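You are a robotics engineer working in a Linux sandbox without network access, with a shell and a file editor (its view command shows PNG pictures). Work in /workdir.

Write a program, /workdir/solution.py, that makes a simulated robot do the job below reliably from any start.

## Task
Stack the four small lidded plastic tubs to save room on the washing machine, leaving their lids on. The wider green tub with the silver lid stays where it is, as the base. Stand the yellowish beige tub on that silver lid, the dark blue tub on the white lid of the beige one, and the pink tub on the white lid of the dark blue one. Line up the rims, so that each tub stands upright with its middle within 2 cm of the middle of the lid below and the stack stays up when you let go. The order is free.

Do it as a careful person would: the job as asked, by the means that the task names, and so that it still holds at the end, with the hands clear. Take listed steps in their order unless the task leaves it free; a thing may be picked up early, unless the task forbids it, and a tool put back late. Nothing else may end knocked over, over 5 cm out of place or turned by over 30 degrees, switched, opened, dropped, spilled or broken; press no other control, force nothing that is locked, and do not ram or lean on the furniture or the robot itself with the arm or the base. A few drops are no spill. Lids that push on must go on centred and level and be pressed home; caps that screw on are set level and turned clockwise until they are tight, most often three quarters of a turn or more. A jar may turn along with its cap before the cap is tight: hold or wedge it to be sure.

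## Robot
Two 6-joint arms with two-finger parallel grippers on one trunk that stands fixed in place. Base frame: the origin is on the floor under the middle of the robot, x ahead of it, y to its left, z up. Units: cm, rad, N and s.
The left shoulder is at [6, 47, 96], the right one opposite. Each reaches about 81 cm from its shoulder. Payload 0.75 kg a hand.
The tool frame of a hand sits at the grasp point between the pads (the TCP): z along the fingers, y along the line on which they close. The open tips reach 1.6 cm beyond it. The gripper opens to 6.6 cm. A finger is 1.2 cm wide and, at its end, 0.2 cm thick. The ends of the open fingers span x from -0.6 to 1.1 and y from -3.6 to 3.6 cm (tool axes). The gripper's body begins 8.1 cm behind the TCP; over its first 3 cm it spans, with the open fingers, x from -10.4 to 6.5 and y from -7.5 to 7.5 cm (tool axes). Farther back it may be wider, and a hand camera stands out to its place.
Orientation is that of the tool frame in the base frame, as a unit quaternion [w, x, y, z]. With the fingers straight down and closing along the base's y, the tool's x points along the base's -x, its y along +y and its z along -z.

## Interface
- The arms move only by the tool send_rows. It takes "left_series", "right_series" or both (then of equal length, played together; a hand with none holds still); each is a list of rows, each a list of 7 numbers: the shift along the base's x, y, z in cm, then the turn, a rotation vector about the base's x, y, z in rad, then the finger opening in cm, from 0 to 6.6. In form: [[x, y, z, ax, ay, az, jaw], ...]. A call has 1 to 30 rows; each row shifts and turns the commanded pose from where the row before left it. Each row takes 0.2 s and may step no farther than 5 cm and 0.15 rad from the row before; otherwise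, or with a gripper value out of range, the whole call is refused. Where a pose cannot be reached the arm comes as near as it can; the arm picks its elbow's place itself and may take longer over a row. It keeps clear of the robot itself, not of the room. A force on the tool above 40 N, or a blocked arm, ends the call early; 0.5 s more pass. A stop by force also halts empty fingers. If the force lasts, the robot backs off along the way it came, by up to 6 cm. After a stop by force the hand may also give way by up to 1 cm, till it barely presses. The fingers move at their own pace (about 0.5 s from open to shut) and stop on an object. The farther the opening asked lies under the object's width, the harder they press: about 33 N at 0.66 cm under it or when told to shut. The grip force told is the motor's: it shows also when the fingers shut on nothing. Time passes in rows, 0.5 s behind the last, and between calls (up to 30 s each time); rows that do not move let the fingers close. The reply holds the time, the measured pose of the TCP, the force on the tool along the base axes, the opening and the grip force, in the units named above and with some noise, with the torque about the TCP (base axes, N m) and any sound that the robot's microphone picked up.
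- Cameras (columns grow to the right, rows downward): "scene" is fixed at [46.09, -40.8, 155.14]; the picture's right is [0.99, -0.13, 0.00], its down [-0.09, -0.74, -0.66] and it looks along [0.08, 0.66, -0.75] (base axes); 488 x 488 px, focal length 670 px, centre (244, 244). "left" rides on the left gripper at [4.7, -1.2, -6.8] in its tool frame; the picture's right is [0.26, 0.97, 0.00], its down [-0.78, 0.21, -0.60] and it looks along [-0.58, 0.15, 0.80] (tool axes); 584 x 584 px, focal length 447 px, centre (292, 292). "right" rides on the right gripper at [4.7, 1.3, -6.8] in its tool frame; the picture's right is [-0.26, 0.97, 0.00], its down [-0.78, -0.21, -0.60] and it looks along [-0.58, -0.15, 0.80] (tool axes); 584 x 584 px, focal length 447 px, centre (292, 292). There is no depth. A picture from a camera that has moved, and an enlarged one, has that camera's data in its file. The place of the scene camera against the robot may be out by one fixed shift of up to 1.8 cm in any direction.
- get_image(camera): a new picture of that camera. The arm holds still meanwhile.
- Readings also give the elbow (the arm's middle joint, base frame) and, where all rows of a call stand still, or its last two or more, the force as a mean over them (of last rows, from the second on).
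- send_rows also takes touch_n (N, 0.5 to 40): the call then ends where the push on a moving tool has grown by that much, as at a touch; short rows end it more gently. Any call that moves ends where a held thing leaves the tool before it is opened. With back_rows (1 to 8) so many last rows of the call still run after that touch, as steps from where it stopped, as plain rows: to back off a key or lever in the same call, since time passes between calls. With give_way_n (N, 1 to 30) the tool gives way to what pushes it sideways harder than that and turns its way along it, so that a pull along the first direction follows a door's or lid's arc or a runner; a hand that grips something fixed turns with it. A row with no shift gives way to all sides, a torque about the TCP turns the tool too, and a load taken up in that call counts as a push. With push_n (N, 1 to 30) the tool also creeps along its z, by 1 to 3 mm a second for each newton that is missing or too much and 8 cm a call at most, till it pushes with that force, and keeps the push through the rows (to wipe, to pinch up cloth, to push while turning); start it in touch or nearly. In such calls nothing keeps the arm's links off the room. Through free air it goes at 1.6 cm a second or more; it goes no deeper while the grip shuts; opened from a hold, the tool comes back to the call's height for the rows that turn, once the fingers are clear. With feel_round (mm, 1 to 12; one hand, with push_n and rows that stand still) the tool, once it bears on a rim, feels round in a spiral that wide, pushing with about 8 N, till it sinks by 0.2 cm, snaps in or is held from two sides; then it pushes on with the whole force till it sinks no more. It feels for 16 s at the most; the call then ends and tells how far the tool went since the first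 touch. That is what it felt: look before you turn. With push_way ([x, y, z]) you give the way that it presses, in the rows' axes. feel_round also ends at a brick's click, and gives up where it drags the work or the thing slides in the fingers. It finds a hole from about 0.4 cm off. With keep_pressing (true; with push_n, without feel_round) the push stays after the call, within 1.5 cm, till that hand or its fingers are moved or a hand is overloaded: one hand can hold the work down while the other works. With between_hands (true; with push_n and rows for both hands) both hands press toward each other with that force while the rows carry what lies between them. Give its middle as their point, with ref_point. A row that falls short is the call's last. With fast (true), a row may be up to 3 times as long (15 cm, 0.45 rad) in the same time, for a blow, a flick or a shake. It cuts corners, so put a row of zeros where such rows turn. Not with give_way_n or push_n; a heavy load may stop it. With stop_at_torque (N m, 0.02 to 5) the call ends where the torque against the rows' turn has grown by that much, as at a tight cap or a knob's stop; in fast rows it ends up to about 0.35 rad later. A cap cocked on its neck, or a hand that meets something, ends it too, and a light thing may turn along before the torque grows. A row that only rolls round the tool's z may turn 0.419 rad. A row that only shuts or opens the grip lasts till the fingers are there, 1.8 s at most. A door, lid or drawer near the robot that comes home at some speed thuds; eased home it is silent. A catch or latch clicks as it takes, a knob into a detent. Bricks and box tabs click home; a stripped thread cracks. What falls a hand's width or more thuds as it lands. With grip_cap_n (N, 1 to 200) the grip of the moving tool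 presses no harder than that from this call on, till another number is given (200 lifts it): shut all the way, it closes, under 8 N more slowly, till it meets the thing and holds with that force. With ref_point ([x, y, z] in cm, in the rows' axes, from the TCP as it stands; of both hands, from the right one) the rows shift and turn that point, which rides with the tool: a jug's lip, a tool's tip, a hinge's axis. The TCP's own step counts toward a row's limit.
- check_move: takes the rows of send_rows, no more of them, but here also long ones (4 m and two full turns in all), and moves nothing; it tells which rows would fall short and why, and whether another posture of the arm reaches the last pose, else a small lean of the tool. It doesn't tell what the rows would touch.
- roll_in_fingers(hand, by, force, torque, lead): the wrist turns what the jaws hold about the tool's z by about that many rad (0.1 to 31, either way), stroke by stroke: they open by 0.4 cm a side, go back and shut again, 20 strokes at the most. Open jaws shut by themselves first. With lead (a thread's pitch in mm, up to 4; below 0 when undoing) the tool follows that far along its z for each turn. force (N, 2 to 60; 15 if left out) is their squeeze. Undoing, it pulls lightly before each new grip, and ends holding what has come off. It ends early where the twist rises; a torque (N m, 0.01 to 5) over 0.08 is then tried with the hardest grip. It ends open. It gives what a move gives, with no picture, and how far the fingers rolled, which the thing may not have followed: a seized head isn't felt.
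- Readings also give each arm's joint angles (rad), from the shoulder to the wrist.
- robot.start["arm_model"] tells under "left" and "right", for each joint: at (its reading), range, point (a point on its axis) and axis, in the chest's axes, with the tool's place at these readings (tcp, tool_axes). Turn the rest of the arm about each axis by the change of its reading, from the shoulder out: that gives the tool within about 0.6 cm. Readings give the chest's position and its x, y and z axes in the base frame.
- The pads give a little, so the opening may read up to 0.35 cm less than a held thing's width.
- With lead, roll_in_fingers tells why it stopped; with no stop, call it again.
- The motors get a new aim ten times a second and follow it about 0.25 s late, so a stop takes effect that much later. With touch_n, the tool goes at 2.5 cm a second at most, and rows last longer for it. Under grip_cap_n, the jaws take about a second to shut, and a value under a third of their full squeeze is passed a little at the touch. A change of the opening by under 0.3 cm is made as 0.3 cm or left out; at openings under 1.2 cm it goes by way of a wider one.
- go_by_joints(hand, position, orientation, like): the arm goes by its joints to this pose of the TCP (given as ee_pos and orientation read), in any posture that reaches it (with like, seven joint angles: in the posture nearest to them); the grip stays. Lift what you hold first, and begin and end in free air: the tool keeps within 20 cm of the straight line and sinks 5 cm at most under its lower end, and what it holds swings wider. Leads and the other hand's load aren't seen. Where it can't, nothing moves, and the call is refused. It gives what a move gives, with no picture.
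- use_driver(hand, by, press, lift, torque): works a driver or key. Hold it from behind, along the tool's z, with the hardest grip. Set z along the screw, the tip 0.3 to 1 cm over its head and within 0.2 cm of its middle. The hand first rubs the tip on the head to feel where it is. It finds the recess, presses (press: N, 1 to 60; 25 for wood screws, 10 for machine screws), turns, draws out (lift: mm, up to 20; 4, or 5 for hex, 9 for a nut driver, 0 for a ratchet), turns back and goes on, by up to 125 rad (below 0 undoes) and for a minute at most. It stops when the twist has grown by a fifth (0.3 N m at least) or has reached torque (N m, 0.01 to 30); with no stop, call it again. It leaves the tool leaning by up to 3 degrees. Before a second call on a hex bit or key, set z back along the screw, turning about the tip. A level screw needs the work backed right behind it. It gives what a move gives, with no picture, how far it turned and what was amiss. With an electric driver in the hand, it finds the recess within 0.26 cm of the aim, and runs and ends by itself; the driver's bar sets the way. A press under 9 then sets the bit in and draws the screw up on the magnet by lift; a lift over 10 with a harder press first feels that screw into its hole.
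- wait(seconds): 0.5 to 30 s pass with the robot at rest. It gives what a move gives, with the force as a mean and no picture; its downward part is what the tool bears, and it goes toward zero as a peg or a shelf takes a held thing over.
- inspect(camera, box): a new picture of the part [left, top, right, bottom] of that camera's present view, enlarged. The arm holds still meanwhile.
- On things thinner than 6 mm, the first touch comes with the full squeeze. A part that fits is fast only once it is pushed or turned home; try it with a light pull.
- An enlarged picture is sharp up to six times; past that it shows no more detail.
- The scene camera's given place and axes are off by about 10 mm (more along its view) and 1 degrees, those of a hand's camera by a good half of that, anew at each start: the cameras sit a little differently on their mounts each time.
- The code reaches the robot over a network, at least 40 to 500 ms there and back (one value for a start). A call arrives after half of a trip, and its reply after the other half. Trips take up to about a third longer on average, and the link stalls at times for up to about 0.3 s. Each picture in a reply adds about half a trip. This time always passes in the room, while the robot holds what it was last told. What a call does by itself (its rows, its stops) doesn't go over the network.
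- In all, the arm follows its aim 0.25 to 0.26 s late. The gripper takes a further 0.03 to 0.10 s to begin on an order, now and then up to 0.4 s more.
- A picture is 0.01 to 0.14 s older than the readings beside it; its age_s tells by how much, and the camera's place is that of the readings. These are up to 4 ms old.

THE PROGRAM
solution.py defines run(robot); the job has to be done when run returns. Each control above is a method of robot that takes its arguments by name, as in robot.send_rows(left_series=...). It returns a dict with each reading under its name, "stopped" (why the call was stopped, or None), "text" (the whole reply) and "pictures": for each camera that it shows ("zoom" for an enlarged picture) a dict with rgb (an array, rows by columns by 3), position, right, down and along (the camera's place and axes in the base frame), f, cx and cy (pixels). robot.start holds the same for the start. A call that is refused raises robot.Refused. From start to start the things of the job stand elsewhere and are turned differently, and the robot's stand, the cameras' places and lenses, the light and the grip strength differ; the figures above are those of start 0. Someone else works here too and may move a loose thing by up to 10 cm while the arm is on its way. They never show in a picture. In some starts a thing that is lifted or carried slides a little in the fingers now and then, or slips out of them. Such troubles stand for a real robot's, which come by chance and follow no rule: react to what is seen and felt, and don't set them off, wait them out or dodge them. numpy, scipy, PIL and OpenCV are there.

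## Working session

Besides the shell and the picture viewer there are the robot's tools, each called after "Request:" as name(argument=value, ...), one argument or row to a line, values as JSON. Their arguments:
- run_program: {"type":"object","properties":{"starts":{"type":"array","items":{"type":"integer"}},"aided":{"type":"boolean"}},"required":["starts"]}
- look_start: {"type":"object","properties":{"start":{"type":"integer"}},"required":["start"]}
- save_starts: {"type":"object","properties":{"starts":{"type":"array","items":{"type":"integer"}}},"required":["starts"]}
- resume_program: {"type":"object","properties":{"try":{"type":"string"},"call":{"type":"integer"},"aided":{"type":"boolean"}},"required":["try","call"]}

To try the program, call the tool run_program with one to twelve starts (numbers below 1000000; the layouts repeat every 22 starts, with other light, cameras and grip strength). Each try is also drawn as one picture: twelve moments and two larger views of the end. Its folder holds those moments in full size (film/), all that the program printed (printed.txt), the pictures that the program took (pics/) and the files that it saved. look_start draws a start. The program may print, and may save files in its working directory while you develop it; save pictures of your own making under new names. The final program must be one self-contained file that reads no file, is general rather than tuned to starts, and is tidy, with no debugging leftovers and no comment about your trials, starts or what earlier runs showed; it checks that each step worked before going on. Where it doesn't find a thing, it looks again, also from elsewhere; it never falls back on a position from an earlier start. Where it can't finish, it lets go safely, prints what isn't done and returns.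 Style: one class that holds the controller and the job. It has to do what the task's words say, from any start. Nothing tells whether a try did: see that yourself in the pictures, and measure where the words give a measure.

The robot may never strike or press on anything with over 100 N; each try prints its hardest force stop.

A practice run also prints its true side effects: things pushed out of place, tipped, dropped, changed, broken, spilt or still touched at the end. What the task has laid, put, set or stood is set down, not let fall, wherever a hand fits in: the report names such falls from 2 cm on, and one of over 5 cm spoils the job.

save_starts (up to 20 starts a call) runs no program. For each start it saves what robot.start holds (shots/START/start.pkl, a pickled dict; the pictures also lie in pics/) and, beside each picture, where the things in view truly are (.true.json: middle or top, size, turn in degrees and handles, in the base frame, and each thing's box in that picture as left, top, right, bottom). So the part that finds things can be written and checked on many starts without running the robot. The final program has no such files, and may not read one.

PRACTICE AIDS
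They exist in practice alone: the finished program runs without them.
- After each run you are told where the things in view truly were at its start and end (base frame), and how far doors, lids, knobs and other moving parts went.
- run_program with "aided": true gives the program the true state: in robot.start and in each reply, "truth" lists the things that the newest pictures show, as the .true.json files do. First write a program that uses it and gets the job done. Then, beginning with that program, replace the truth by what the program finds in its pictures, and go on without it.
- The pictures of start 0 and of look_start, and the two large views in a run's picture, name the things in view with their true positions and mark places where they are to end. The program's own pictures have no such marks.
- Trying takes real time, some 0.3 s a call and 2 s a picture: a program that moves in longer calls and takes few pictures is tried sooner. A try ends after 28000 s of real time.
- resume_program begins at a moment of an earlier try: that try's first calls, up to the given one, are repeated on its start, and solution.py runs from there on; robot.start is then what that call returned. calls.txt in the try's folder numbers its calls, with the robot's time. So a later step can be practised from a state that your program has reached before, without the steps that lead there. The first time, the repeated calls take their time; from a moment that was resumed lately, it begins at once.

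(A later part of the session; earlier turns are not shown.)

```bash
cd /workdir; ls runs | tail -20; cat runs/026_start3024/trace.txt | head -150
```

```text
019_start524287
019_start611953
019_start746773
019_start77003
019_start868019
019_start999983
020_start31337
020_start48211
020_start524287
020_start999983
026_start3014
026_start3017
026_start3022
026_start3024
026_start3029
026_start3032
026_start3033
026_start3034
026_start48211
026_start524287
[2] move left t 5.0 [31.6, 16.2, 110.0] err(rad,lat,z) [0.16, -0.01, 0.01] lean [0.1, 0.7] q [0.88, 0.16, 1.23, -0.0, 1.75, 0.02] F [-11.6, 14.4, -12.7] w 6.59
[3] joint left t 7.4 [35.4, 27.6, 110.8] err [0.13, 0.0, -0.18] q [0.58, -0.01, 1.42, 0.0, 1.73, -0.15] F [14.3, -9.5, 10.3] w 6.59
[4] mount left True
[4] look left beige[54.2, -10.9, 85.0] e[-1.1, -0.9, -0.0]; blue[55.2, 15.4, 85.0] e[-0.1, -0.6, -0.0]; green[56.8, 2.2, 85.0] e[-0.5, -0.8, -0.0] | gr*(0.89 0.93 1.00 d0.83 a2.1) be*(0.94 0.96 0.53 d0.48 a0.1) bl*(0.75 0.97 1.00 d0.84 a0.5) LOST ['pink']
[5] joint left t 10.8 [37.9, 39.7, 111.1] err [0.0, -0.06, 0.09] q [0.23, -0.09, 1.52, -0.0, 1.74, -0.97] F [14.8, -5.1, 7.1] w 6.59
[6] look left beige e[0.0, -0.3, -0.1]; blue e[0.2, -0.2, -0.1]; green e[0.1, -0.2, -0.1]; pink[45.3, -2.2, 84.9] e[0.0, -0.2, -0.1] | gr(0.88 0.88 1.00 d0.51 a0.6) be(0.89 0.93 1.00 d0.23 a1.1) bl(0.79 0.98 1.00 d0.14 a1.0) pi*(0.79 0.96 1.00 d0.25 a0.6) 
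[7] joint left t 15.8 [24.9, 20.2, 111.1] err [-0.04, 0.15, 0.12] q [0.96, -0.09, 1.52, 0.0, 1.74, 0.89] F [-7.6, 11.7, -10.8] w 6.59
[8] look left blue e[0.4, -0.0, -0.2]; green e[0.3, -0.1, -0.2] | gr(0.84 0.97 0.39 d0.14 a1.2) bl(0.83 0.98 1.00 d0.34 a0.5) 
[9] move left t 20.9 [34.8, 22.4, 108.8] err(rad,lat,z) [-0.07, -0.02, -0.28] lean [0.3, -0.3] q [0.71, -0.19, 1.75, 0.0, 1.21, 0.0] F [12.1, -10.4, 8.2] w 6.59
[11] look left beige e[0.8, -0.0, -0.1]; blue e[0.6, 0.1, -0.1]; green e[0.7, 0.1, -0.1]; pink e[0.7, -0.0, -0.1] | gr(0.93 0.95 1.00 d0.29 a0.9) be(0.95 1.00 0.52 d0.30 a0.4) bl(0.83 0.99 1.00 d0.38 a0.2) pi(0.94 1.00 0.78 d0.38 a0.7) 
[13] move right t 28.0 [31.7, -15.8, 110.0] err(rad,lat,z) [0.07, -0.04, 0.19] lean [-0.1, -1.1] q [0.88, 0.17, 1.22, 0.0, 1.75, 0.02] F [-12.1, -14.1, -12.7] w 6.59
[14] joint right t 30.5 [36.4, -25.5, 110.8] err [0.05, -0.08, -0.09] q [0.61, 0.06, 1.33, 0.0, 1.75, -0.16] F [14.6, 11.8, 9.1] w 6.59
[15] mount right True
[15] look right beige e[0.1, 0.1, -0.1]; blue e[0.1, 0.2, -0.1]; green e[0.1, 0.2, -0.1]; pink e[0.1, 0.2, -0.1] | gr(0.85 0.88 0.95 d2.89 a4.7) be(0.91 0.98 1.00 d0.79 a0.6) bl(0.82 0.85 1.00 d0.14 a1.2) pi(0.93 0.89 0.71 d0.26 a0.4) 
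[16] joint right t 33.6 [41.6, -36.8, 110.7] err [0.05, 0.18, -0.17] q [0.27, 0.05, 1.36, 0.0, 1.74, -1.02] F [15.6, 5.4, 6.9] w 6.59
[17] look right beige e[0.1, 0.2, -0.2]; blue e[0.1, 0.3, -0.2]; green e[0.1, 0.3, -0.2]; pink e[0.1, 0.2, -0.1] | gr(0.83 0.88 0.83 d0.21 a1.4) be(0.89 0.97 1.00 d0.19 a1.0) bl(0.70 0.98 0.91 d0.17 a1.1) pi(0.76 0.94 1.00 d0.15 a0.5) 
[18] joint right t 38.6 [25.3, -15.5, 111.4] err [0.01, -0.15, 0.54] q [1.02, 0.04, 1.34, 0.0, 1.74, 0.92] F [4.5, 7.4, 0.9] w 6.59
[19] look right beige e[0.1, 0.2, -0.1]; green e[0.1, 0.3, -0.1]; pink e[0.1, 0.2, -0.1] | gr(0.94 0.98 0.57 d0.23 a1.1) be(0.91 0.99 1.00 d0.22 a0.9) pi(0.92 0.98 0.57 d0.07 a1.3) 
[20] move right t 44.1 [36.0, -17.7, 108.9] err(rad,lat,z) [0.03, -0.16, -0.15] lean [0.6, 0.5] q [0.78, -0.05, 1.59, 0.0, 1.21, -0.07] F [11.4, 12.2, 6.7] w 6.59
[22] look right beige e[0.1, 0.2, -0.1]; blue e[0.1, 0.3, -0.1]; green e[0.1, 0.2, -0.1]; pink e[0.0, 0.2, -0.1] | gr(0.94 0.95 1.00 d0.30 a1.2) be(0.92 0.97 1.00 d0.18 a0.5) bl(0.83 0.96 1.00 d0.21 a1.3) pi(0.91 0.97 1.00 d0.07 a0.2) 
[22] PLAN beige green : beige -> None right tilt 32.0 risk 1.22 goal [57.4, -6.9, 84.9] cpu 14.8
[23] move left t 56.7 [36.7, 14.8, 108.9] err(rad,lat,z) [-0.11, -0.01, -0.05] lean [0.3, 0.0] q [0.81, 0.04, 1.48, 0.0, 1.24, 0.01] F [-10.9, 11.8, -10.6] w 6.59
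[25] move right t 62.0 [51.4, -12.8, 95.4] err(rad,lat,z) [-0.06, 0.08, -0.09] lean [0.1, -0.1] q [0.66, 0.41, 1.45, 0.0, 0.71, -0.04] F [-14.6, -10.9, -1.1] w 6.59
[26] look left beige e[0.1, 0.1, -0.1]; blue e[0.1, 0.2, -0.1]; green e[0.1, 0.2, -0.1]; pink e[0.1, 0.2, -0.1] | gr(0.93 0.98 1.00 d0.10 a0.9) be(0.93 0.84 1.00 d0.17 a1.0) bl(0.81 0.99 1.00 d0.33 a0.2) pi(0.88 0.96 1.00 d0.25 a0.3) 
[27] look right beige e[-0.0, 0.1, -0.1]; green e[0.0, 0.1, -0.1] | gr(0.96 0.99 0.88 d0.21 a0.3) be(0.95 0.88 1.00 d0.12 a0.1) 
[28] move right t 65.4 [51.5, -13.2, 92.5] err(rad,lat,z) [-0.11, -0.0, -0.19] lean [0.0, 0.1] q [0.65, 0.44, 1.51, 0.0, 0.62, -0.05] F [2.0, 3.6, 6.9] w 6.59
[29] look right beige e[-0.0, 0.1, -0.1]; green e[0.0, 0.1, -0.1] | gr(0.90 0.95 0.45 d0.18 a0.4) be(0.97 0.99 1.00 d0.06 a0.8) 
[30] move right t 68.5 [53.0, -11.9, 91.0] err(rad,lat,z) [-0.07, -0.16, -0.11] lean [0.1, 0.4] q [0.65, 0.53, 1.42, -0.0, 0.63, -0.04] F [-15.2, -13.4, -0.5] w 6.59
[31] look right beige e[-0.1, 0.1, -0.1]; green e[0.0, 0.1, -0.1] | gr(0.71 0.97 0.37 d0.05 a0.3) be(0.98 0.92 1.00 d0.04 a0.8) 
[32] move right t 70.5 [52.9, -11.8, 91.0] err(rad,lat,z) [-0.04, -0.13, 0.34] lean [-0.0, -0.3] q [0.65, 0.52, 1.42, 0.0, 0.63, -0.03] F [19.2, 13.7, -2.1] w 6.59
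[33] look right beige e[-0.1, 0.1, -0.1]; green e[0.0, 0.1, -0.1] | gr(0.86 0.92 0.39 d0.04 a0.4) be(0.97 0.92 1.00 d0.05 a0.9) 
[34] move right t 72.6 [52.9, -11.8, 91.0] err(rad,lat,z) [0.12, 0.11, -0.05] lean [-0.0, -0.2] q [0.65, 0.53, 1.42, 0.0, 0.62, -0.03] F [-15.6, -13.1, -0.4] w 6.59
[35] look right beige e[-0.1, 0.1, -0.1]; green e[0.0, 0.1, -0.1] | gr(0.82 0.94 0.36 d0.04 a0.4) be(0.98 0.90 1.00 d0.07 a0.8) 
[36] move right t 76.2 [55.2, -9.9, 88.7] err(rad,lat,z) [-0.03, -0.0, -0.15] lean [0.1, 0.1] q [0.65, 0.66, 1.28, 0.0, 0.65, -0.04] F [-17.3, -13.9, -0.9] w 6.59
[37] look right beige e[-0.0, 0.0, -0.1] | be(1.00 0.94 0.85 d0.07 a1.0) 
[38] jaw right 0.0 5.89 17.5 F [-15.9, -11.6, 0.4]
[39] look right beige[55.1, -9.8, 85.0] e[-0.1, 0.1, -0.0] | be(1.00 1.00 0.74 d0.22 a0.8) 
[39]     hold [-0.01, 0.08, -0.05] tilt 31.1 side 0.1 lean [-0.6, -0.3] w 5.89
[40] move right t 81.0 [55.1, -9.8, 87.0] err(rad,lat,z) [0.09, 0.06, 0.26] lean [-0.5, -0.1] q [0.66, 0.63, 1.23, -0.0, 0.72, -0.04] F [-0.6, 0.5, -11.6] w 5.89
[41] look right beige[55.2, -9.8, 87.3] e[-0.2, -0.0, -0.1] | be(1.00 0.95 0.75 d0.24 a0.9) 
[41]     hold [-0.02, -0.01, -0.18] tilt 30.8 side -0.1 lean [-0.6, -0.4] w 5.89
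[42] move right t 83.1 [55.1, -9.8, 87.9] err(rad,lat,z) [0.03, -0.07, 0.21] lean [-0.0, -0.3] q [0.65, 0.63, 1.2, 0.0, 0.76, -0.04] F [-17.8, -14.5, -3.4] w 5.89
[43] look right beige[55.2, -9.8, 88.1] e[-0.2, -0.0, 0.1] tilt1 | be(1.00 1.00 0.72 d0.10 a0.8) 
[43]     hold [0.01, 0.06, -0.18] tilt 30.4 side 0.1 lean [-0.4, -0.4] w 5.89
[44] STOP stopped in row 18 (right hand): the held thing left the tool; the commanded pose is now the measured one | ['t: 88.8']
[44] move right t 88.8 [57.1, -7.1, 87.9] err(rad,lat,z) [-0.37, -0.05, 4.7] lean [-0.3, -0.1] q [0.67, 0.73, 0.87, -0.0, 1.0, -0.04] F [-4.8, -2.8, -1.7] w 0.27
[44] PRINT Setback: the right arm's move is cut short: stopped in row 18 (right hand): the held thing left the tool; the commanded pose is now the measured one.
[45] move left t 91.2 [34.5, 22.6, 108.9] err(rad,lat,z) [0.13, -0.01, -0.16] lean [0.0, -0.3] q [0.71, -0.18, 1.73, -0.0, 1.22, -0.0] F [11.0, -11.1, 7.8] w 6.59
[47] jaw right 6.6 6.59 0.1 F [-3.2, -2.6, -2.0]
[49] joint right t 99.8 [51.8, -11.3, 101.6] err [-0.06, -0.08, -0.38] q [0.66, 0.6, 0.86, 0.0, 1.34, -0.05] F [-5.5, -3.3, 0.7] w 6.59
[50] move right t 106.1 [35.8, -17.9, 108.9] err(rad,lat,z) [0.03, -0.11, -0.33] lean [0.1, 0.3] q [0.77, -0.06, 1.61, 0.0, 1.19, -0.08] F [11.9, 11.4, 5.9] w 6.59
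[52] look left beige e[0.2, -4.5, 2.7] tilt89; blue e[-0.0, -0.0, -0.1]; green e[-0.1, -0.0, -0.1]; pink e[-0.1, 0.0, -0.1] | gr(0.92 0.97 1.00 d0.11 a0.7) be(0.51 0.73 0.58 d8.46 a4.1) bl(0.81 0.99 1.00 d0.19 a0.4) pi(0.93 1.00 0.80 d0.28 a0.4) 
[53] look right blue e[-0.0, -0.0, -0.1]; green e[-0.1, -0.1, -0.1]; pink e[-0.1, -0.0, -0.1] | gr(0.89 0.97 0.87 d0.18 a1.2) REJ:be(0.48 0.65 0.91 d2.90 a5.0) bl(0.83 0.98 1.00 d0.26 a1.0) pi(0.91 0.97 1.00 d0.09 a0.4) 
[53] PLAN beige green : beige -> green right tilt 59.0 risk 4.22 goal [57.2, 2.9, 90.4] cpu 8.2
[54] move right t 123.4 [59.8, -7.4, 95.5] err(rad,lat,z) [-0.09, 0.12, -0.06] lean [0.3, 0.4] q [0.65, 0.61, 1.35, -0.02, 0.15, 0.02] F [-15.5, -12.6, 2.4] w 6.59
[55] look left beige e[0.3, -4.6, 2.7] tilt89; blue e[-0.0, -0.0, -0.1]; green e[-0.1, -0.1, -0.1]; pink e[-0.1, -0.0, -0.1] | gr(0.92 0.93 1.00 d0.03 a0.8) be(0.56 0.78 0.60 d1.72 a5.0) bl(0.81 0.99 1.00 d0.26 a0.2) pi(0.93 0.99 0.82 d0.03 a0.8) 
[56] look right  |  
[57] move right t 126.9 [59.9, -7.5, 92.5] err(rad,lat,z) [0.02, -0.07, 0.04] lean [0.2, -0.3] q [0.65, 0.65, 1.38, -0.03, 0.07, 0.04] F [2.8, 3.6, 7.2] w 6.59
[58] look right  |  
[59] look left beige e[0.3, -4.7, 2.7] tilt89; blue e[-0.0, -0.0, -0.1]; green e[-0.1, -0.1, -0.1]; pink e[-0.1, -0.0, -0.0] | gr(0.92 0.87 1.00 d0.03 a0.7) be(0.62 0.85 0.55 d1.58 a5.0) bl(0.82 0.99 1.00 d0.31 a0.2) pi(0.93 0.97 0.83 d0.30 a0.5) 
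[60] move right t 131.3 [61.5, -6.4, 91.0] err(rad,lat,z) [0.03, 0.01, 0.3] lean [-0.0, -0.4] q [0.65, 0.74, 1.27, -0.02, 0.09, 0.02] F [-19.3, -13.8, 2.6] w 6.59
[61] look right  |  
[62] look left beige[98.4, -3.2, 84.9] e[33.3, -4.3, 2.7] tilt89; blue e[-0.0, -0.0, -0.1]; green e[-0.1, -0.1, -0.1]; pink e[-0.1, -0.0, -0.0] | gr(0.92 0.84 1.00 d0.05 a0.9) REJ:be(0.65 0.74 0.45 d2.25 a7.5) be*(0.41 0.92 1.00 d0.55 a9.6) bl(0.82 0.98 1.00 d0.33 a0.2) pi(0.93 0.99 0.82 d0.03 a0.7) 
[62] PRINT Setback: the beige tub is not where it was.
[63] move right t 138.9 [35.7, -18.0, 108.9] err(rad,lat,z) [0.13, 0.46, -0.2] lean [0.3, -0.3] q [0.79, -0.06, 1.6, -0.0, 1.19, -0.04] F [1.5, -0.3, -9.8] w 6.59
[65] look left beige e[33.4, -4.3, 2.7] tilt89; blue e[-0.1, -0.0, -0.1]; green e[-0.1, -0.1, -0.1]; pink e[-0.1, -0.0, -0.0] | gr(0.92 0.90 1.00 d0.11 a0.8) be(0.42 0.89 1.00 d0.14 a1.3) bl(0.82 0.99 1.00 d0.18 a0.3) pi(0.93 1.00 0.83 d0.32 a0.4) 
[66] look right blue e[-0.1, -0.0, -0.1]; green e[-0.1, -0.1, -0.1]; pink e[-0.1, -0.0, -0.0] | gr(0.91 0.98 0.88 d0.12 a1.6) bl(0.82 0.98 1.00 d0.30 a1.1) pi(0.91 1.00 1.00 d0.09 a0.5) 
[67] move left t 147.7 [34.5, 22.5, 110.0] err(rad,lat,z) [0.04, 0.0, -0.07] lean [-0.2, 0.2] q [0.71, -0.19, 1.7, -0.0, 1.24, -0.0] F [-9.3, 5.7, -9.9] w 6.59
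[68] joint left t 149.5 [33.6, 29.7, 111.2] err [-0.02, 0.01, 0.23] q [0.56, -0.09, 1.5, 0.0, 1.74, -0.14] F [-10.9, 7.5, -12.5] w 6.59
[69] look left blue e[-0.1, -0.0, -0.1]; green e[-0.1, -0.1, -0.1] | gr(0.91 0.96 1.00 d0.17 a0.0) REJ:be(0.39 0.86 1.00 d2.23 a10.5) bl(0.80 0.97 1.00 d0.03 a0.7) 
[70] joint left t 153.3 [37.9, 40.2, 110.8] err [0.06, -0.04, -0.16] q [0.22, -0.08, 1.51, -0.0, 1.74, -0.97] F [-0.3, -1.0, 1.7] w 6.59
[71] look left blue e[-0.0, -0.0, -0.1]; green e[-0.1, -0.1, -0.1]; pink e[-0.1, -0.0, -0.1] | gr(0.90 0.96 0.86 d0.06 a0.2) bl(0.79 0.96 1.00 d0.21 a0.8) pi(0.76 0.94 1.00 d0.17 a0.5) LOST ['beige']
[72] joint left t 159.0 [24.5, 20.3, 111.5] err [-0.16, -0.1, 0.6] q [0.96, -0.1, 1.5, 0.0, 1.75, 0.87] F [-2.3, 4.5, -10.1] w 6.59
[73] look left blue e[-0.0, -0.0, -0.1]; green e[-0.1, -0.1, -0.1] | gr(0.90 0.97 0.41 d0.07 a1.0) REJ:be(0.41 0.84 1.00 d2.72 a10.7) bl(0.83 0.98 1.00 d0.29 a0.6) LOST ['beige']
[74] move left t 164.8 [34.5, 22.5, 108.9] err(rad,lat,z) [0.05, 0.14, -0.22] lean [0.3, -0.5] q [0.7, -0.18, 1.73, 0.0, 1.22, -0.01] F [9.8, -10.4, 6.7] w 6.59
[76] look left beige e[33.3, -4.3, 2.7] tilt89; blue e[-0.0, -0.0, -0.1]; green e[-0.1, -0.1, -0.1]; pink e[-0.1, -0.0, -0.1] | gr(0.92 0.91 1.00 d0.09 a0.8) be(0.42 0.82 1.00 d0.18 a1.6) bl(0.82 0.99 1.00 d0.07 a0.3) pi(0.95 0.99 0.73 d0.23 a0.6) 
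[77] move right t 168.0 [35.6, -17.7, 110.0] err(rad,lat,z) [-0.05, -0.01, -0.09] lean [-0.2, 0.2] q [0.78, -0.06, 1.57, 0.0, 1.23, -0.06] F [-10.3, -8.5, -9.2] w 6.59
[78] joint right t 169.9 [35.8, -25.8, 111.1] err [0.03, -0.12, 0.14] q [0.62, 0.04, 1.35, 0.0, 1.74, -0.16] F [-14.3, -9.1, -12.0] w 6.59
[79] look right blue e[-0.0, -0.0, -0.1]; green e[-0.1, -0.1, -0.1]; pink e[-0.1, -0.0, -0.1] | gr(0.90 0.94 0.91 d0.18 a1.4) bl(0.81 0.88 1.00 d0.14 a1.0) pi(0.93 0.88 0.71 d0.11 a0.4) LOST ['beige']
[80] joint right t 174.1 [41.2, -37.3, 111.1] err [0.0, -0.07, 0.17] q [0.27, 0.04, 1.36, 0.0, 1.73, -1.03] F [17.5, 5.2, 10.0] w 6.59
[81] look right beige[90.2, 8.0, 84.9] e[25.1, 6.9, 2.7] tilt89; blue e[-0.0, -0.0, -0.2]; green e[-0.1, -0.1, -0.1]; pink e[-0.1, -0.0, -0.1] | gr(0.80 0.86 0.89 d0.11 a1.0) be*(0.47 0.86 0.69 d0.43 a0.2) bl(0.67 0.95 0.92 d0.20 a1.1) pi(0.76 0.93 1.00 d0.07 a0.6) 
[82] joint right t 179.3 [25.2, -15.7, 111.0] err [0.12, -0.06, 0.14] q [1.02, 0.05, 1.35, 0.0, 1.74, 0.92] F [-0.4, -1.2, 0.3] w 6.59
[83] look right beige e[24.9, 6.4, 2.7] tilt89; green e[-0.2, -0.1, -0.2]; pink e[-0.2, 0.0, -0.1] | gr(0.95 0.96 0.48 d0.03 a0.6) be(0.32 0.69 0.68 d0.71 a0.5) pi(0.92 1.00 0.54 d0.09 a0.4) 
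[84] move right t 184.9 [35.7, -18.0, 108.8] err(rad,lat,z) [-0.01, -0.01, -0.26] lean [0.4, 0.5] q [0.78, -0.06, 1.61, -0.0, 1.2, -0.07] F [10.9, 13.1, 7.6] w 6.59
[86] look right blue e[-0.1, -0.0, -0.2]; green e[-0.1, -0.1, -0.2]; pink e[-0.2, 0.0, -0.1] | gr(0.91 0.95 0.90 d0.17 a1.3) REJ:be(0.31 0.78 1.00 d2.58 a5.2) bl(0.83 0.98 1.00 d0.24 a0.9) pi(0.91 0.98 1.00 d0.13 a0.4) 
[86] PRINT Setback: there is no safe way to take the beige tub.
[87] look left beige[98.3, -3.3, 84.8] e[33.2, -4.4, 2.6] tilt89; blue e[-0.1, -0.0, -0.2]; green e[-0.1, -0.1, -0.2]; pink e[-0.2, 0.0, -0.1] | gr(0.93 0.87 1.00 d0.03 a0.8) be*(0.42 0.93 1.00 d0.59 a10.2) bl(0.82 0.98 1.00 d0.12 a0.4) pi(0.94 1.00 0.75 d0.24 a0.5) 
[88] look right blue e[-0.1, -0.0, -0.2]; green e[-0.1, -0.1, -0.2]; pink e[-0.2, 0.0, -0.1] | gr(0.91 0.95 0.90 d0.14 a1.2) bl(0.82 0.98 1.00 d0.28 a1.0) pi(0.91 0.98 1.00 d0.11 a0.2) 
[89] move left t 194.5 [34.5, 22.6, 110.0] err(rad,lat,z) [-0.08, 0.01, -0.24] lean [0.1, -0.0] q [0.7, -0.18, 1.7, -0.0, 1.26, -0.01] F [-7.9, 6.6, -10.0] w 6.59
[90] joint left t 196.3 [33.4, 29.7, 111.1] err [-0.08, -0.1, 0.24] q [0.56, -0.1, 1.51, 0.0, 1.74, -0.14] F [-11.8, 7.5, -11.5] w 6.59
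[91] look left blue e[-0.1, -0.0, -0.2]; green e[-0.1, -0.1, -0.2] | gr(0.91 0.90 1.00 d0.05 a0.7) REJ:be(0.40 0.84 1.00 d2.02 a10.6) bl(0.79 0.98 1.00 d0.07 a0.6) 
[92] joint left t 199.9 [37.8, 40.3, 110.7] err [-0.07, 0.02, -0.11] q [0.21, -0.09, 1.51, 0.0, 1.74, -0.97] F [-1.0, 0.0, 2.7] w 6.59
[93] look left blue e[-0.1, -0.0, -0.2]; green e[-0.1, -0.1, -0.2]; pink e[-0.2, 0.0, -0.1] | gr(0.92 0.93 0.86 d0.11 a0.6) bl(0.79 0.94 1.00 d0.14 a0.9) pi(0.76 0.95 1.00 d0.12 a0.6) LOST ['beige']
[94] joint left t 205.5 [24.7, 20.3, 111.3] err [0.04, 0.09, 0.49] q [0.96, -0.1, 1.5, -0.0, 1.74, 0.87] F [-2.6, 5.6, -7.8] w 6.59
[95] look left blue e[-0.1, -0.0, -0.2]; green e[-0.1, -0.1, -0.2] | gr(0.92 0.97 0.41 d0.04 a1.2) REJ:be(0.41 0.82 1.00 d2.72 a10.8) bl(0.83 0.99 1.00 d0.31 a0.4) LOST ['beige']
[96] move left t 210.7 [34.4, 22.5, 108.8] err(rad,lat,z) [0.03, -0.04, -0.39] lean [0.8, -0.6] q [0.71, -0.18, 1.73, 0.0, 1.23, -0.0] F [10.3, -10.5, 8.7] w 6.59
[98] look left beige e[33.3, -4.4, 2.6] tilt89; blue e[-0.1, -0.0, -0.2]; green e[-0.1, -0.1, -0.2]; pink e[-0.2, 0.0, -0.1] | gr(0.92 0.89 1.00 d0.04 a0.8) be(0.42 0.83 1.00 d0.19 a1.8) bl(0.82 0.99 1.00 d0.16 a0.2) pi(0.94 1.00 0.74 d0.25 a0.6) 
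[99] move right t 213.9 [35.8, -18.1, 110.0] err(rad,lat,z) [-0.08, -0.12, -0.26] lean [0.1, 0.1] q [0.77, -0.06, 1.57, 0.0, 1.23, -0.07] F [-10.4, -8.0, -10.1] w 6.59
[100] joint right t 215.8 [35.6, -25.8, 110.9] err [-0.07, -0.06, 0.1] q [0.62, 0.03, 1.37, 0.0, 1.73, -0.16] F [-14.1, -8.6, -10.8] w 6.59
[101] look right blue e[-0.1, -0.0, -0.2]; green e[-0.1, -0.0, -0.2]; pink e[-0.2, 0.0, -0.1] | gr(0.91 0.94 0.90 d0.21 a1.7) bl(0.82 0.86 1.00 d0.15 a0.9) pi(0.93 0.87 0.73 d0.15 a0.6) 
[102] joint right t 219.4 [41.0, -37.4, 111.0] err [-0.01, -0.08, 0.13] q [0.27, 0.03, 1.37, 0.0, 1.73, -1.03] F [-15.7, -3.8, -11.3] w 6.59
[103] look right blue e[-0.1, -0.0, -0.2]; green e[-0.1, -0.0, -0.2]; pink e[-0.2, 0.0, -0.1] | gr(0.78 0.92 0.86 d0.13 a0.9) bl(0.68 0.97 0.92 d0.14 a0.9) pi(0.76 0.96 1.00 d0.16 a0.4) 
[104] joint right t 224.4 [25.4, -15.5, 110.9] err [0.32, -0.08, 0.13] q [1.02, 0.05, 1.35, 0.0, 1.73, 0.92] F [-1.5, -4.0, -3.4] w 6.59
[105] look right beige[94.9, 6.0, 84.8] e[29.8, 4.9, 2.6] tilt89; green e[-0.1, -0.0, -0.2]; pink e[-0.2, 0.0, -0.1] | gr(0.95 0.96 0.49 d0.06 a0.7) REJ:be(0.22 0.72 0.48 d5.04 a8.0) be*(0.60 0.95 0.46 d0.78 a10.8) pi(0.92 1.00 0.57 d0.04 a0.3) 
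[106] move right t 230.2 [35.7, -18.0, 108.8] err(rad,lat,z) [-0.26, -0.01, 0.04] lean [0.3, 0.3] q [0.77, -0.07, 1.61, 0.0, 1.2, -0.08] F [11.7, 12.3, 7.6] w 6.59
[108] look right blue e[-0.1, 0.0, -0.2]; green e[-0.1, -0.0, -0.2]; pink e[-0.2, 0.0, -0.1] | gr(0.91 0.96 0.89 d0.18 a1.3) REJ:be(0.39 0.71 0.82 d2.93 a14.3) bl(0.82 0.96 1.00 d0.25 a1.0) pi(0.91 0.96 1.00 d0.08 a0.2) 
[108] PRINT Setback: there is no safe way to take the beige tub.
[109] look left beige[98.3, -3.2, 84.8] e[33.2, -4.3, 2.6] tilt89; blue e[-0.1, -0.0, -0.2]; green e[-0.1, -0.0, -0.2]; pink e[-0.2, 0.0, -0.1] | gr(0.92 0.86 1.00 d0.02 a0.9) be*(0.42 0.89 1.00 d0.62 a10.5) bl(0.82 0.99 1.00 d0.13 a0.2) pi(0.94 1.00 0.75 d0.26 a0.5) 
[110] look right blue e[-0.1, -0.0, -0.2]; green e[-0.1, -0.0, -0.2]; pink e[-0.2, 0.0, -0.1] | gr(0.92 0.94 0.89 d0.14 a1.1) bl(0.82 0.96 1.00 d0.24 a0.9) pi(0.91 0.96 1.00 d0.08 a0.1) 
[111] move left t 240.1 [34.5, 22.5, 110.0] err(rad,lat,z) [0.02, 0.01, 0.02] lean [-0.3, 0.3] q [0.71, -0.18, 1.69, 0.0, 1.26, -0.0] F [-10.0, 6.5, -10.5] w 6.59
[112] joint left t 241.9 [33.5, 29.7, 111.0] err [-0.01, -0.03, 0.18] q [0.56, -0.09, 1.51, 0.0, 1.74, -0.14] F [-11.9, 7.2, -12.5] w 6.59
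[113] look left blue e[-0.1, -0.0, -0.2]; green e[-0.1, -0.0, -0.2] | gr(0.91 0.93 1.00 d0.10 a0.7) REJ:be(0.40 0.84 1.00 d1.80 a9.3) bl(0.79 0.98 1.00 d0.07 a0.5) 
[114] joint left t 245.6 [37.7, 40.2, 110.7] err [-0.12, -0.1, -0.16] q [0.22, -0.09, 1.52, -0.0, 1.74, -0.97] F [1.0, -0.4, 4.1] w 6.59
[115] look left blue e[-0.1, -0.0, -0.2]; green e[-0.1, -0.0, -0.2]; pink e[-0.2, 0.0, -0.1] | gr(0.91 0.94 0.86 d0.03 a0.1) bl(0.79 0.96 1.00 d0.16 a0.7) pi(0.75 0.94 1.00 d0.13 a0.7) LOST ['beige']
[116] joint left t 251.0 [24.7, 20.2, 110.9] err [0.09, 0.05, 0.11] q [0.96, -0.09, 1.51, 0.0, 1.74, 0.87] F [-5.6, 9.2, -6.5] w 6.59
[117] look left blue e[-0.1, -0.0, -0.2]; green e[-0.1, -0.0, -0.2] | gr(0.92 0.97 0.43 d0.08 a0.8) REJ:be(0.42 0.84 1.00 d2.73 a11.4) bl(0.84 0.98 1.00 d0.28 a0.5) LOST ['beige']
[118] move left t 256.8 [34.4, 22.5, 108.8] err(rad,lat,z) [0.1, 0.14, -0.15] lean [0.3, -0.2] q [0.7, -0.18, 1.73, 0.0, 1.22, -0.01] F [11.5, -8.8, 7.9] w 6.59
[120] look left beige e[33.2, -4.3, 2.6] tilt89; blue e[-0.1, -0.0, -0.2]; green e[-0.1, -0.0, -0.2]; pink e[-0.2, 0.0, -0.2] | gr(0.92 0.88 1.00 d0.07 a0.9) be(0.42 0.91 1.00 d0.16 a1.8) bl(0.82 0.97 1.00 d0.12 a0.3) pi(0.95 1.00 0.74 d0.13 a0.7) 
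[121] move right t 260.2 [35.5, -18.2, 110.0] err(rad,lat,z) [-0.07, 0.01, -0.38] lean [0.1, 0.0] q [0.77, -0.07, 1.59, 0.0, 1.23, -0.08] F [-8.1, -6.8, -10.2] w 6.59
[122] joint right t 262.1 [35.6, -25.7, 111.0] err [0.02, 0.05, 0.15] q [0.62, 0.03, 1.37, 0.0, 1.72, -0.16] F [-13.5, -8.2, -11.0] w 6.59
[123] look right beige[57.9, 4.7, 84.8] e[-7.2, 3.6, 2.6] tilt89; blue e[-0.1, -0.0, -0.2]; green e[-0.1, -0.0, -0.2]; pink e[-0.2, 0.0, -0.2] | gr(0.91 0.97 0.91 d0.10 a1.3) be*(0.30 0.94 0.50 d0.04 a0.7) bl(0.82 0.85 1.00 d0.19 a0.9) pi(0.93 0.88 0.75 d0.09 a0.5) 
[124] joint right t 266.0 [40.7, -37.3, 110.7] err [-0.26, 0.06, -0.07] q [0.27, 0.03, 1.38, 0.0, 1.73, -1.02] F [14.4, 4.2, 5.0] w 6.59
[125] look right blue e[-0.1, -0.0, -0.2]; green e[-0.1, -0.0, -0.3]; pink e[-0.2, 0.0, -0.2] | gr(0.80 0.93 0.85 d0.09 a1.0) bl(0.69 0.98 0.86 d0.17 a1.1) pi(0.76 0.97 1.00 d0.15 a0.6) 
[126] joint right t 270.9 [25.3, -15.5, 110.8] err [0.2, 0.05, -0.02] q [1.02, 0.04, 1.36, -0.0, 1.72, 0.92] F [-3.2, -7.5, -2.7] w 6.59
[127] look right green e[-0.1, -0.0, -0.2]; pink e[-0.2, 0.0, -0.2] | gr(0.95 0.95 0.47 d0.04 a0.9) pi(0.92 1.00 0.54 d0.02 a0.4) 
[128] move right t 276.1 [35.7, -18.0, 108.8] err(rad,lat,z) [0.02, -0.04, -0.31] lean [0.5, 0.4] q [0.77, -0.06, 1.61, -0.0, 1.2, -0.07] F [11.0, 12.5, 7.0] w 6.59
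[130] look right blue e[-0.1, -0.0, -0.2]; green e[-0.1, -0.0, -0.2]; pink e[-0.2, 0.0, -0.2] | gr(0.92 0.99 0.89 d0.14 a1.5) bl(0.82 0.99 1.00 d0.28 a0.9) pi(0.91 1.00 1.00 d0.10 a0.3) 
[130] PRINT Setback: there is no safe way to take the beige tub.
[131] look left beige[98.2, -3.2, 84.8] e[33.1, -4.3, 2.6] tilt89; blue e[-0.1, -0.0, -0.2]; green e[-0.1, -0.0, -0.3]; pink e[-0.2, 0.0, -0.2] | gr(0.94 0.98 0.46 d0.17 a0.8) be*(0.43 0.94 1.00 d0.56 a8.9) bl(0.81 0.98 1.00 d0.15 a0.4) pi(0.95 1.00 0.76 d0.15 a0.6) 
[132] look right blue e[-0.1, -0.0, -0.2]; green e[-0.1, -0.0, -0.3]; pink e[-0.2, 0.0, -0.2] | gr(0.91 0.95 0.88 d0.16 a1.3) bl(0.82 0.98 1.00 d0.28 a0.9) pi(0.91 0.99 1.00 d0.09 a0.3) 
[133] move left t 285.5 [34.7, 22.6, 110.0] err(rad,lat,z) [-0.01, 0.01, -0.05] lean [-0.1, 0.1] q [0.7, -0.19, 1.7, 0.0, 1.25, -0.01] F [-9.3, 8.5, -10.6] w 6.59
[134] joint left t 287.3 [33.5, 29.7, 110.8] err [-0.02, -0.07, 0.02] q [0.56, -0.09, 1.52, -0.0, 1.73, -0.14] F [-11.9, 6.6, -11.6] w 6.59
[135] look left blue e[-0.1, -0.0, -0.2]; green e[-0.1, -0.0, -0.3] | gr(0.92 0.95 1.00 d0.22 a0.9) REJ:be(0.40 0.91 1.00 d3.53 a13.0) REJ:be*(0.40 0.91 1.00 d2.51 a13.0) bl(0.79 0.98 1.00 d0.07 a0.4) 
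[136] joint left t 290.9 [37.9, 40.4, 110.8] err [0.05, 0.06, 0.0] q [0.21, -0.09, 1.51, -0.0, 1.74, -0.97] F [-12.6, 2.5, -10.8] w 6.59
[137] look left blue e[-0.1, -0.0, -0.2]; green e[-0.1, -0.0, -0.3]; pink e[-0.2, 0.0, -0.2] | gr(0.89 0.94 0.87 d0.07 a0.4) bl(0.79 0.96 1.00 d0.15 a0.8) pi(0.75 0.94 1.00 d0.21 a0.6) LOST ['beige']
[138] joint left t 296.4 [24.5, 20.4, 110.7] err [-0.26, -0.01, -0.05] q [0.96, -0.1, 1.52, 0.0, 1.74, 0.88] F [1.4, -1.5, -2.2] w 6.59
[139] look left blue e[-0.1, -0.0, -0.2]; green e[-0.1, -0.0, -0.3] | gr(0.78 0.97 0.39 d0.05 a1.1) REJ:be(0.42 0.85 1.00 d2.78 a11.7) bl(0.84 0.99 1.00 d0.29 a0.5) LOST ['beige']
[140] move left t 301.8 [34.5, 22.5, 108.8] err(rad,lat,z) [0.12, -0.04, -0.03] lean [0.2, -0.2] q [0.71, -0.18, 1.73, 0.0, 1.22, -0.01] F [11.4, -10.8, 8.4] w 6.59
[142] look left beige e[33.2, -4.3, 2.6] tilt89; blue e[-0.1, -0.0, -0.2]; green e[-0.1, -0.0, -0.3]; pink e[-0.2, 0.0, -0.2] | gr(0.92 0.95 1.00 d0.09 a1.0) be(0.41 0.84 1.00 d0.20 a1.8) bl(0.82 0.98 1.00 d0.14 a0.2) pi(0.92 0.97 0.82 d0.35 a0.4) 
[143] move right t 305.1 [35.7, -18.0, 110.0] err(rad,lat,z) [-0.03, 0.01, 0.03] lean [-0.0, -0.1] q [0.77, -0.06, 1.56, 0.0, 1.24, -0.07] F [-10.0, -8.3, -10.9] w 6.59
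[144] joint right t 306.9 [35.6, -25.7, 111.0] err [0.0, 0.02, 0.17] q [0.62, 0.04, 1.36, 0.0, 1.73, -0.16] F [-14.0, -8.9, -12.4] w 6.59
[145] look right blue e[-0.1, -0.0, -0.3]; green e[-0.1, -0.0, -0.3]; pink e[-0.2, 0.0, -0.2] | gr(0.89 0.97 0.91 d0.17 a1.2) bl(0.81 0.84 1.00 d0.20 a0.9) pi(0.92 0.90 0.74 d0.13 a0.2) 
[146] joint right t 311.1 [40.9, -37.4, 110.7] err [-0.14, -0.06, -0.07] q [0.27, 0.03, 1.38, 0.0, 1.72, -1.02] F [16.7, 6.3, 10.3] w 6.59
[147] look right blue e[-0.1, -0.0, -0.3]; green e[-0.1, -0.0, -0.3]; pink e[-0.2, 0.0, -0.2] | gr(0.79 0.92 0.86 d0.10 a0.9) bl(0.69 0.98 0.92 d0.14 a1.0) pi(0.76 0.96 1.00 d0.14 a0.5) 
[148] joint right t 316.0 [25.3, -15.7, 110.7] err [0.04, -0.05, -0.06] q [1.02, 0.04, 1.36, -0.0, 1.73, 0.92] F [-2.9, -5.8, -3.8] w 6.59
[149] look right beige[94.9, 6.1, 84.8] e[29.8, 5.0, 2.6] tilt89; green e[-0.1, -0.0, -0.3]; pink e[-0.2, 0.0, -0.2] | gr(0.94 0.93 0.46 d0.06 a0.7) REJ:be(0.17 0.76 0.47 d4.66 a8.3) be*(0.62 0.87 0.48 d0.52 a9.1) pi(0.92 0.98 0.54 d0.01 a0.5) 
[150] move right t 321.8 [35.7, -18.0, 108.8] err(rad,lat,z) [0.15, -0.1, -0.11] lean [0.5, 0.3] q [0.77, -0.06, 1.6, 0.0, 1.2, -0.08] F [10.8, 12.5, 7.1] w 6.59
[152] look right blue e[-0.1, 0.0, -0.2]; green e[-0.1, -0.0, -0.3]; pink e[-0.2, 0.0, -0.2] | gr(0.91 0.98 0.89 d0.16 a1.5) REJ:be(0.38 0.74 0.97 d3.25 a13.5) bl(0.83 0.97 1.00 d0.31 a0.9) pi(0.91 0.99 1.00 d0.07 a0.3) 
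[152] PRINT Setback: there is no safe way to take the beige tub.
[153] look left beige[98.1, -3.1, 84.8] e[33.0, -4.2, 2.6] tilt89; blue e[-0.1, -0.0, -0.3]; green e[-0.1, -0.0, -0.3]; pink e[-0.2, 0.0, -0.2] | gr(0.92 0.90 1.00 d0.06 a0.9) be*(0.41 0.93 1.00 d0.57 a9.8) bl(0.82 0.98 1.00 d0.19 a0.4) pi(0.93 0.99 0.82 d0.32 a0.5) 
```

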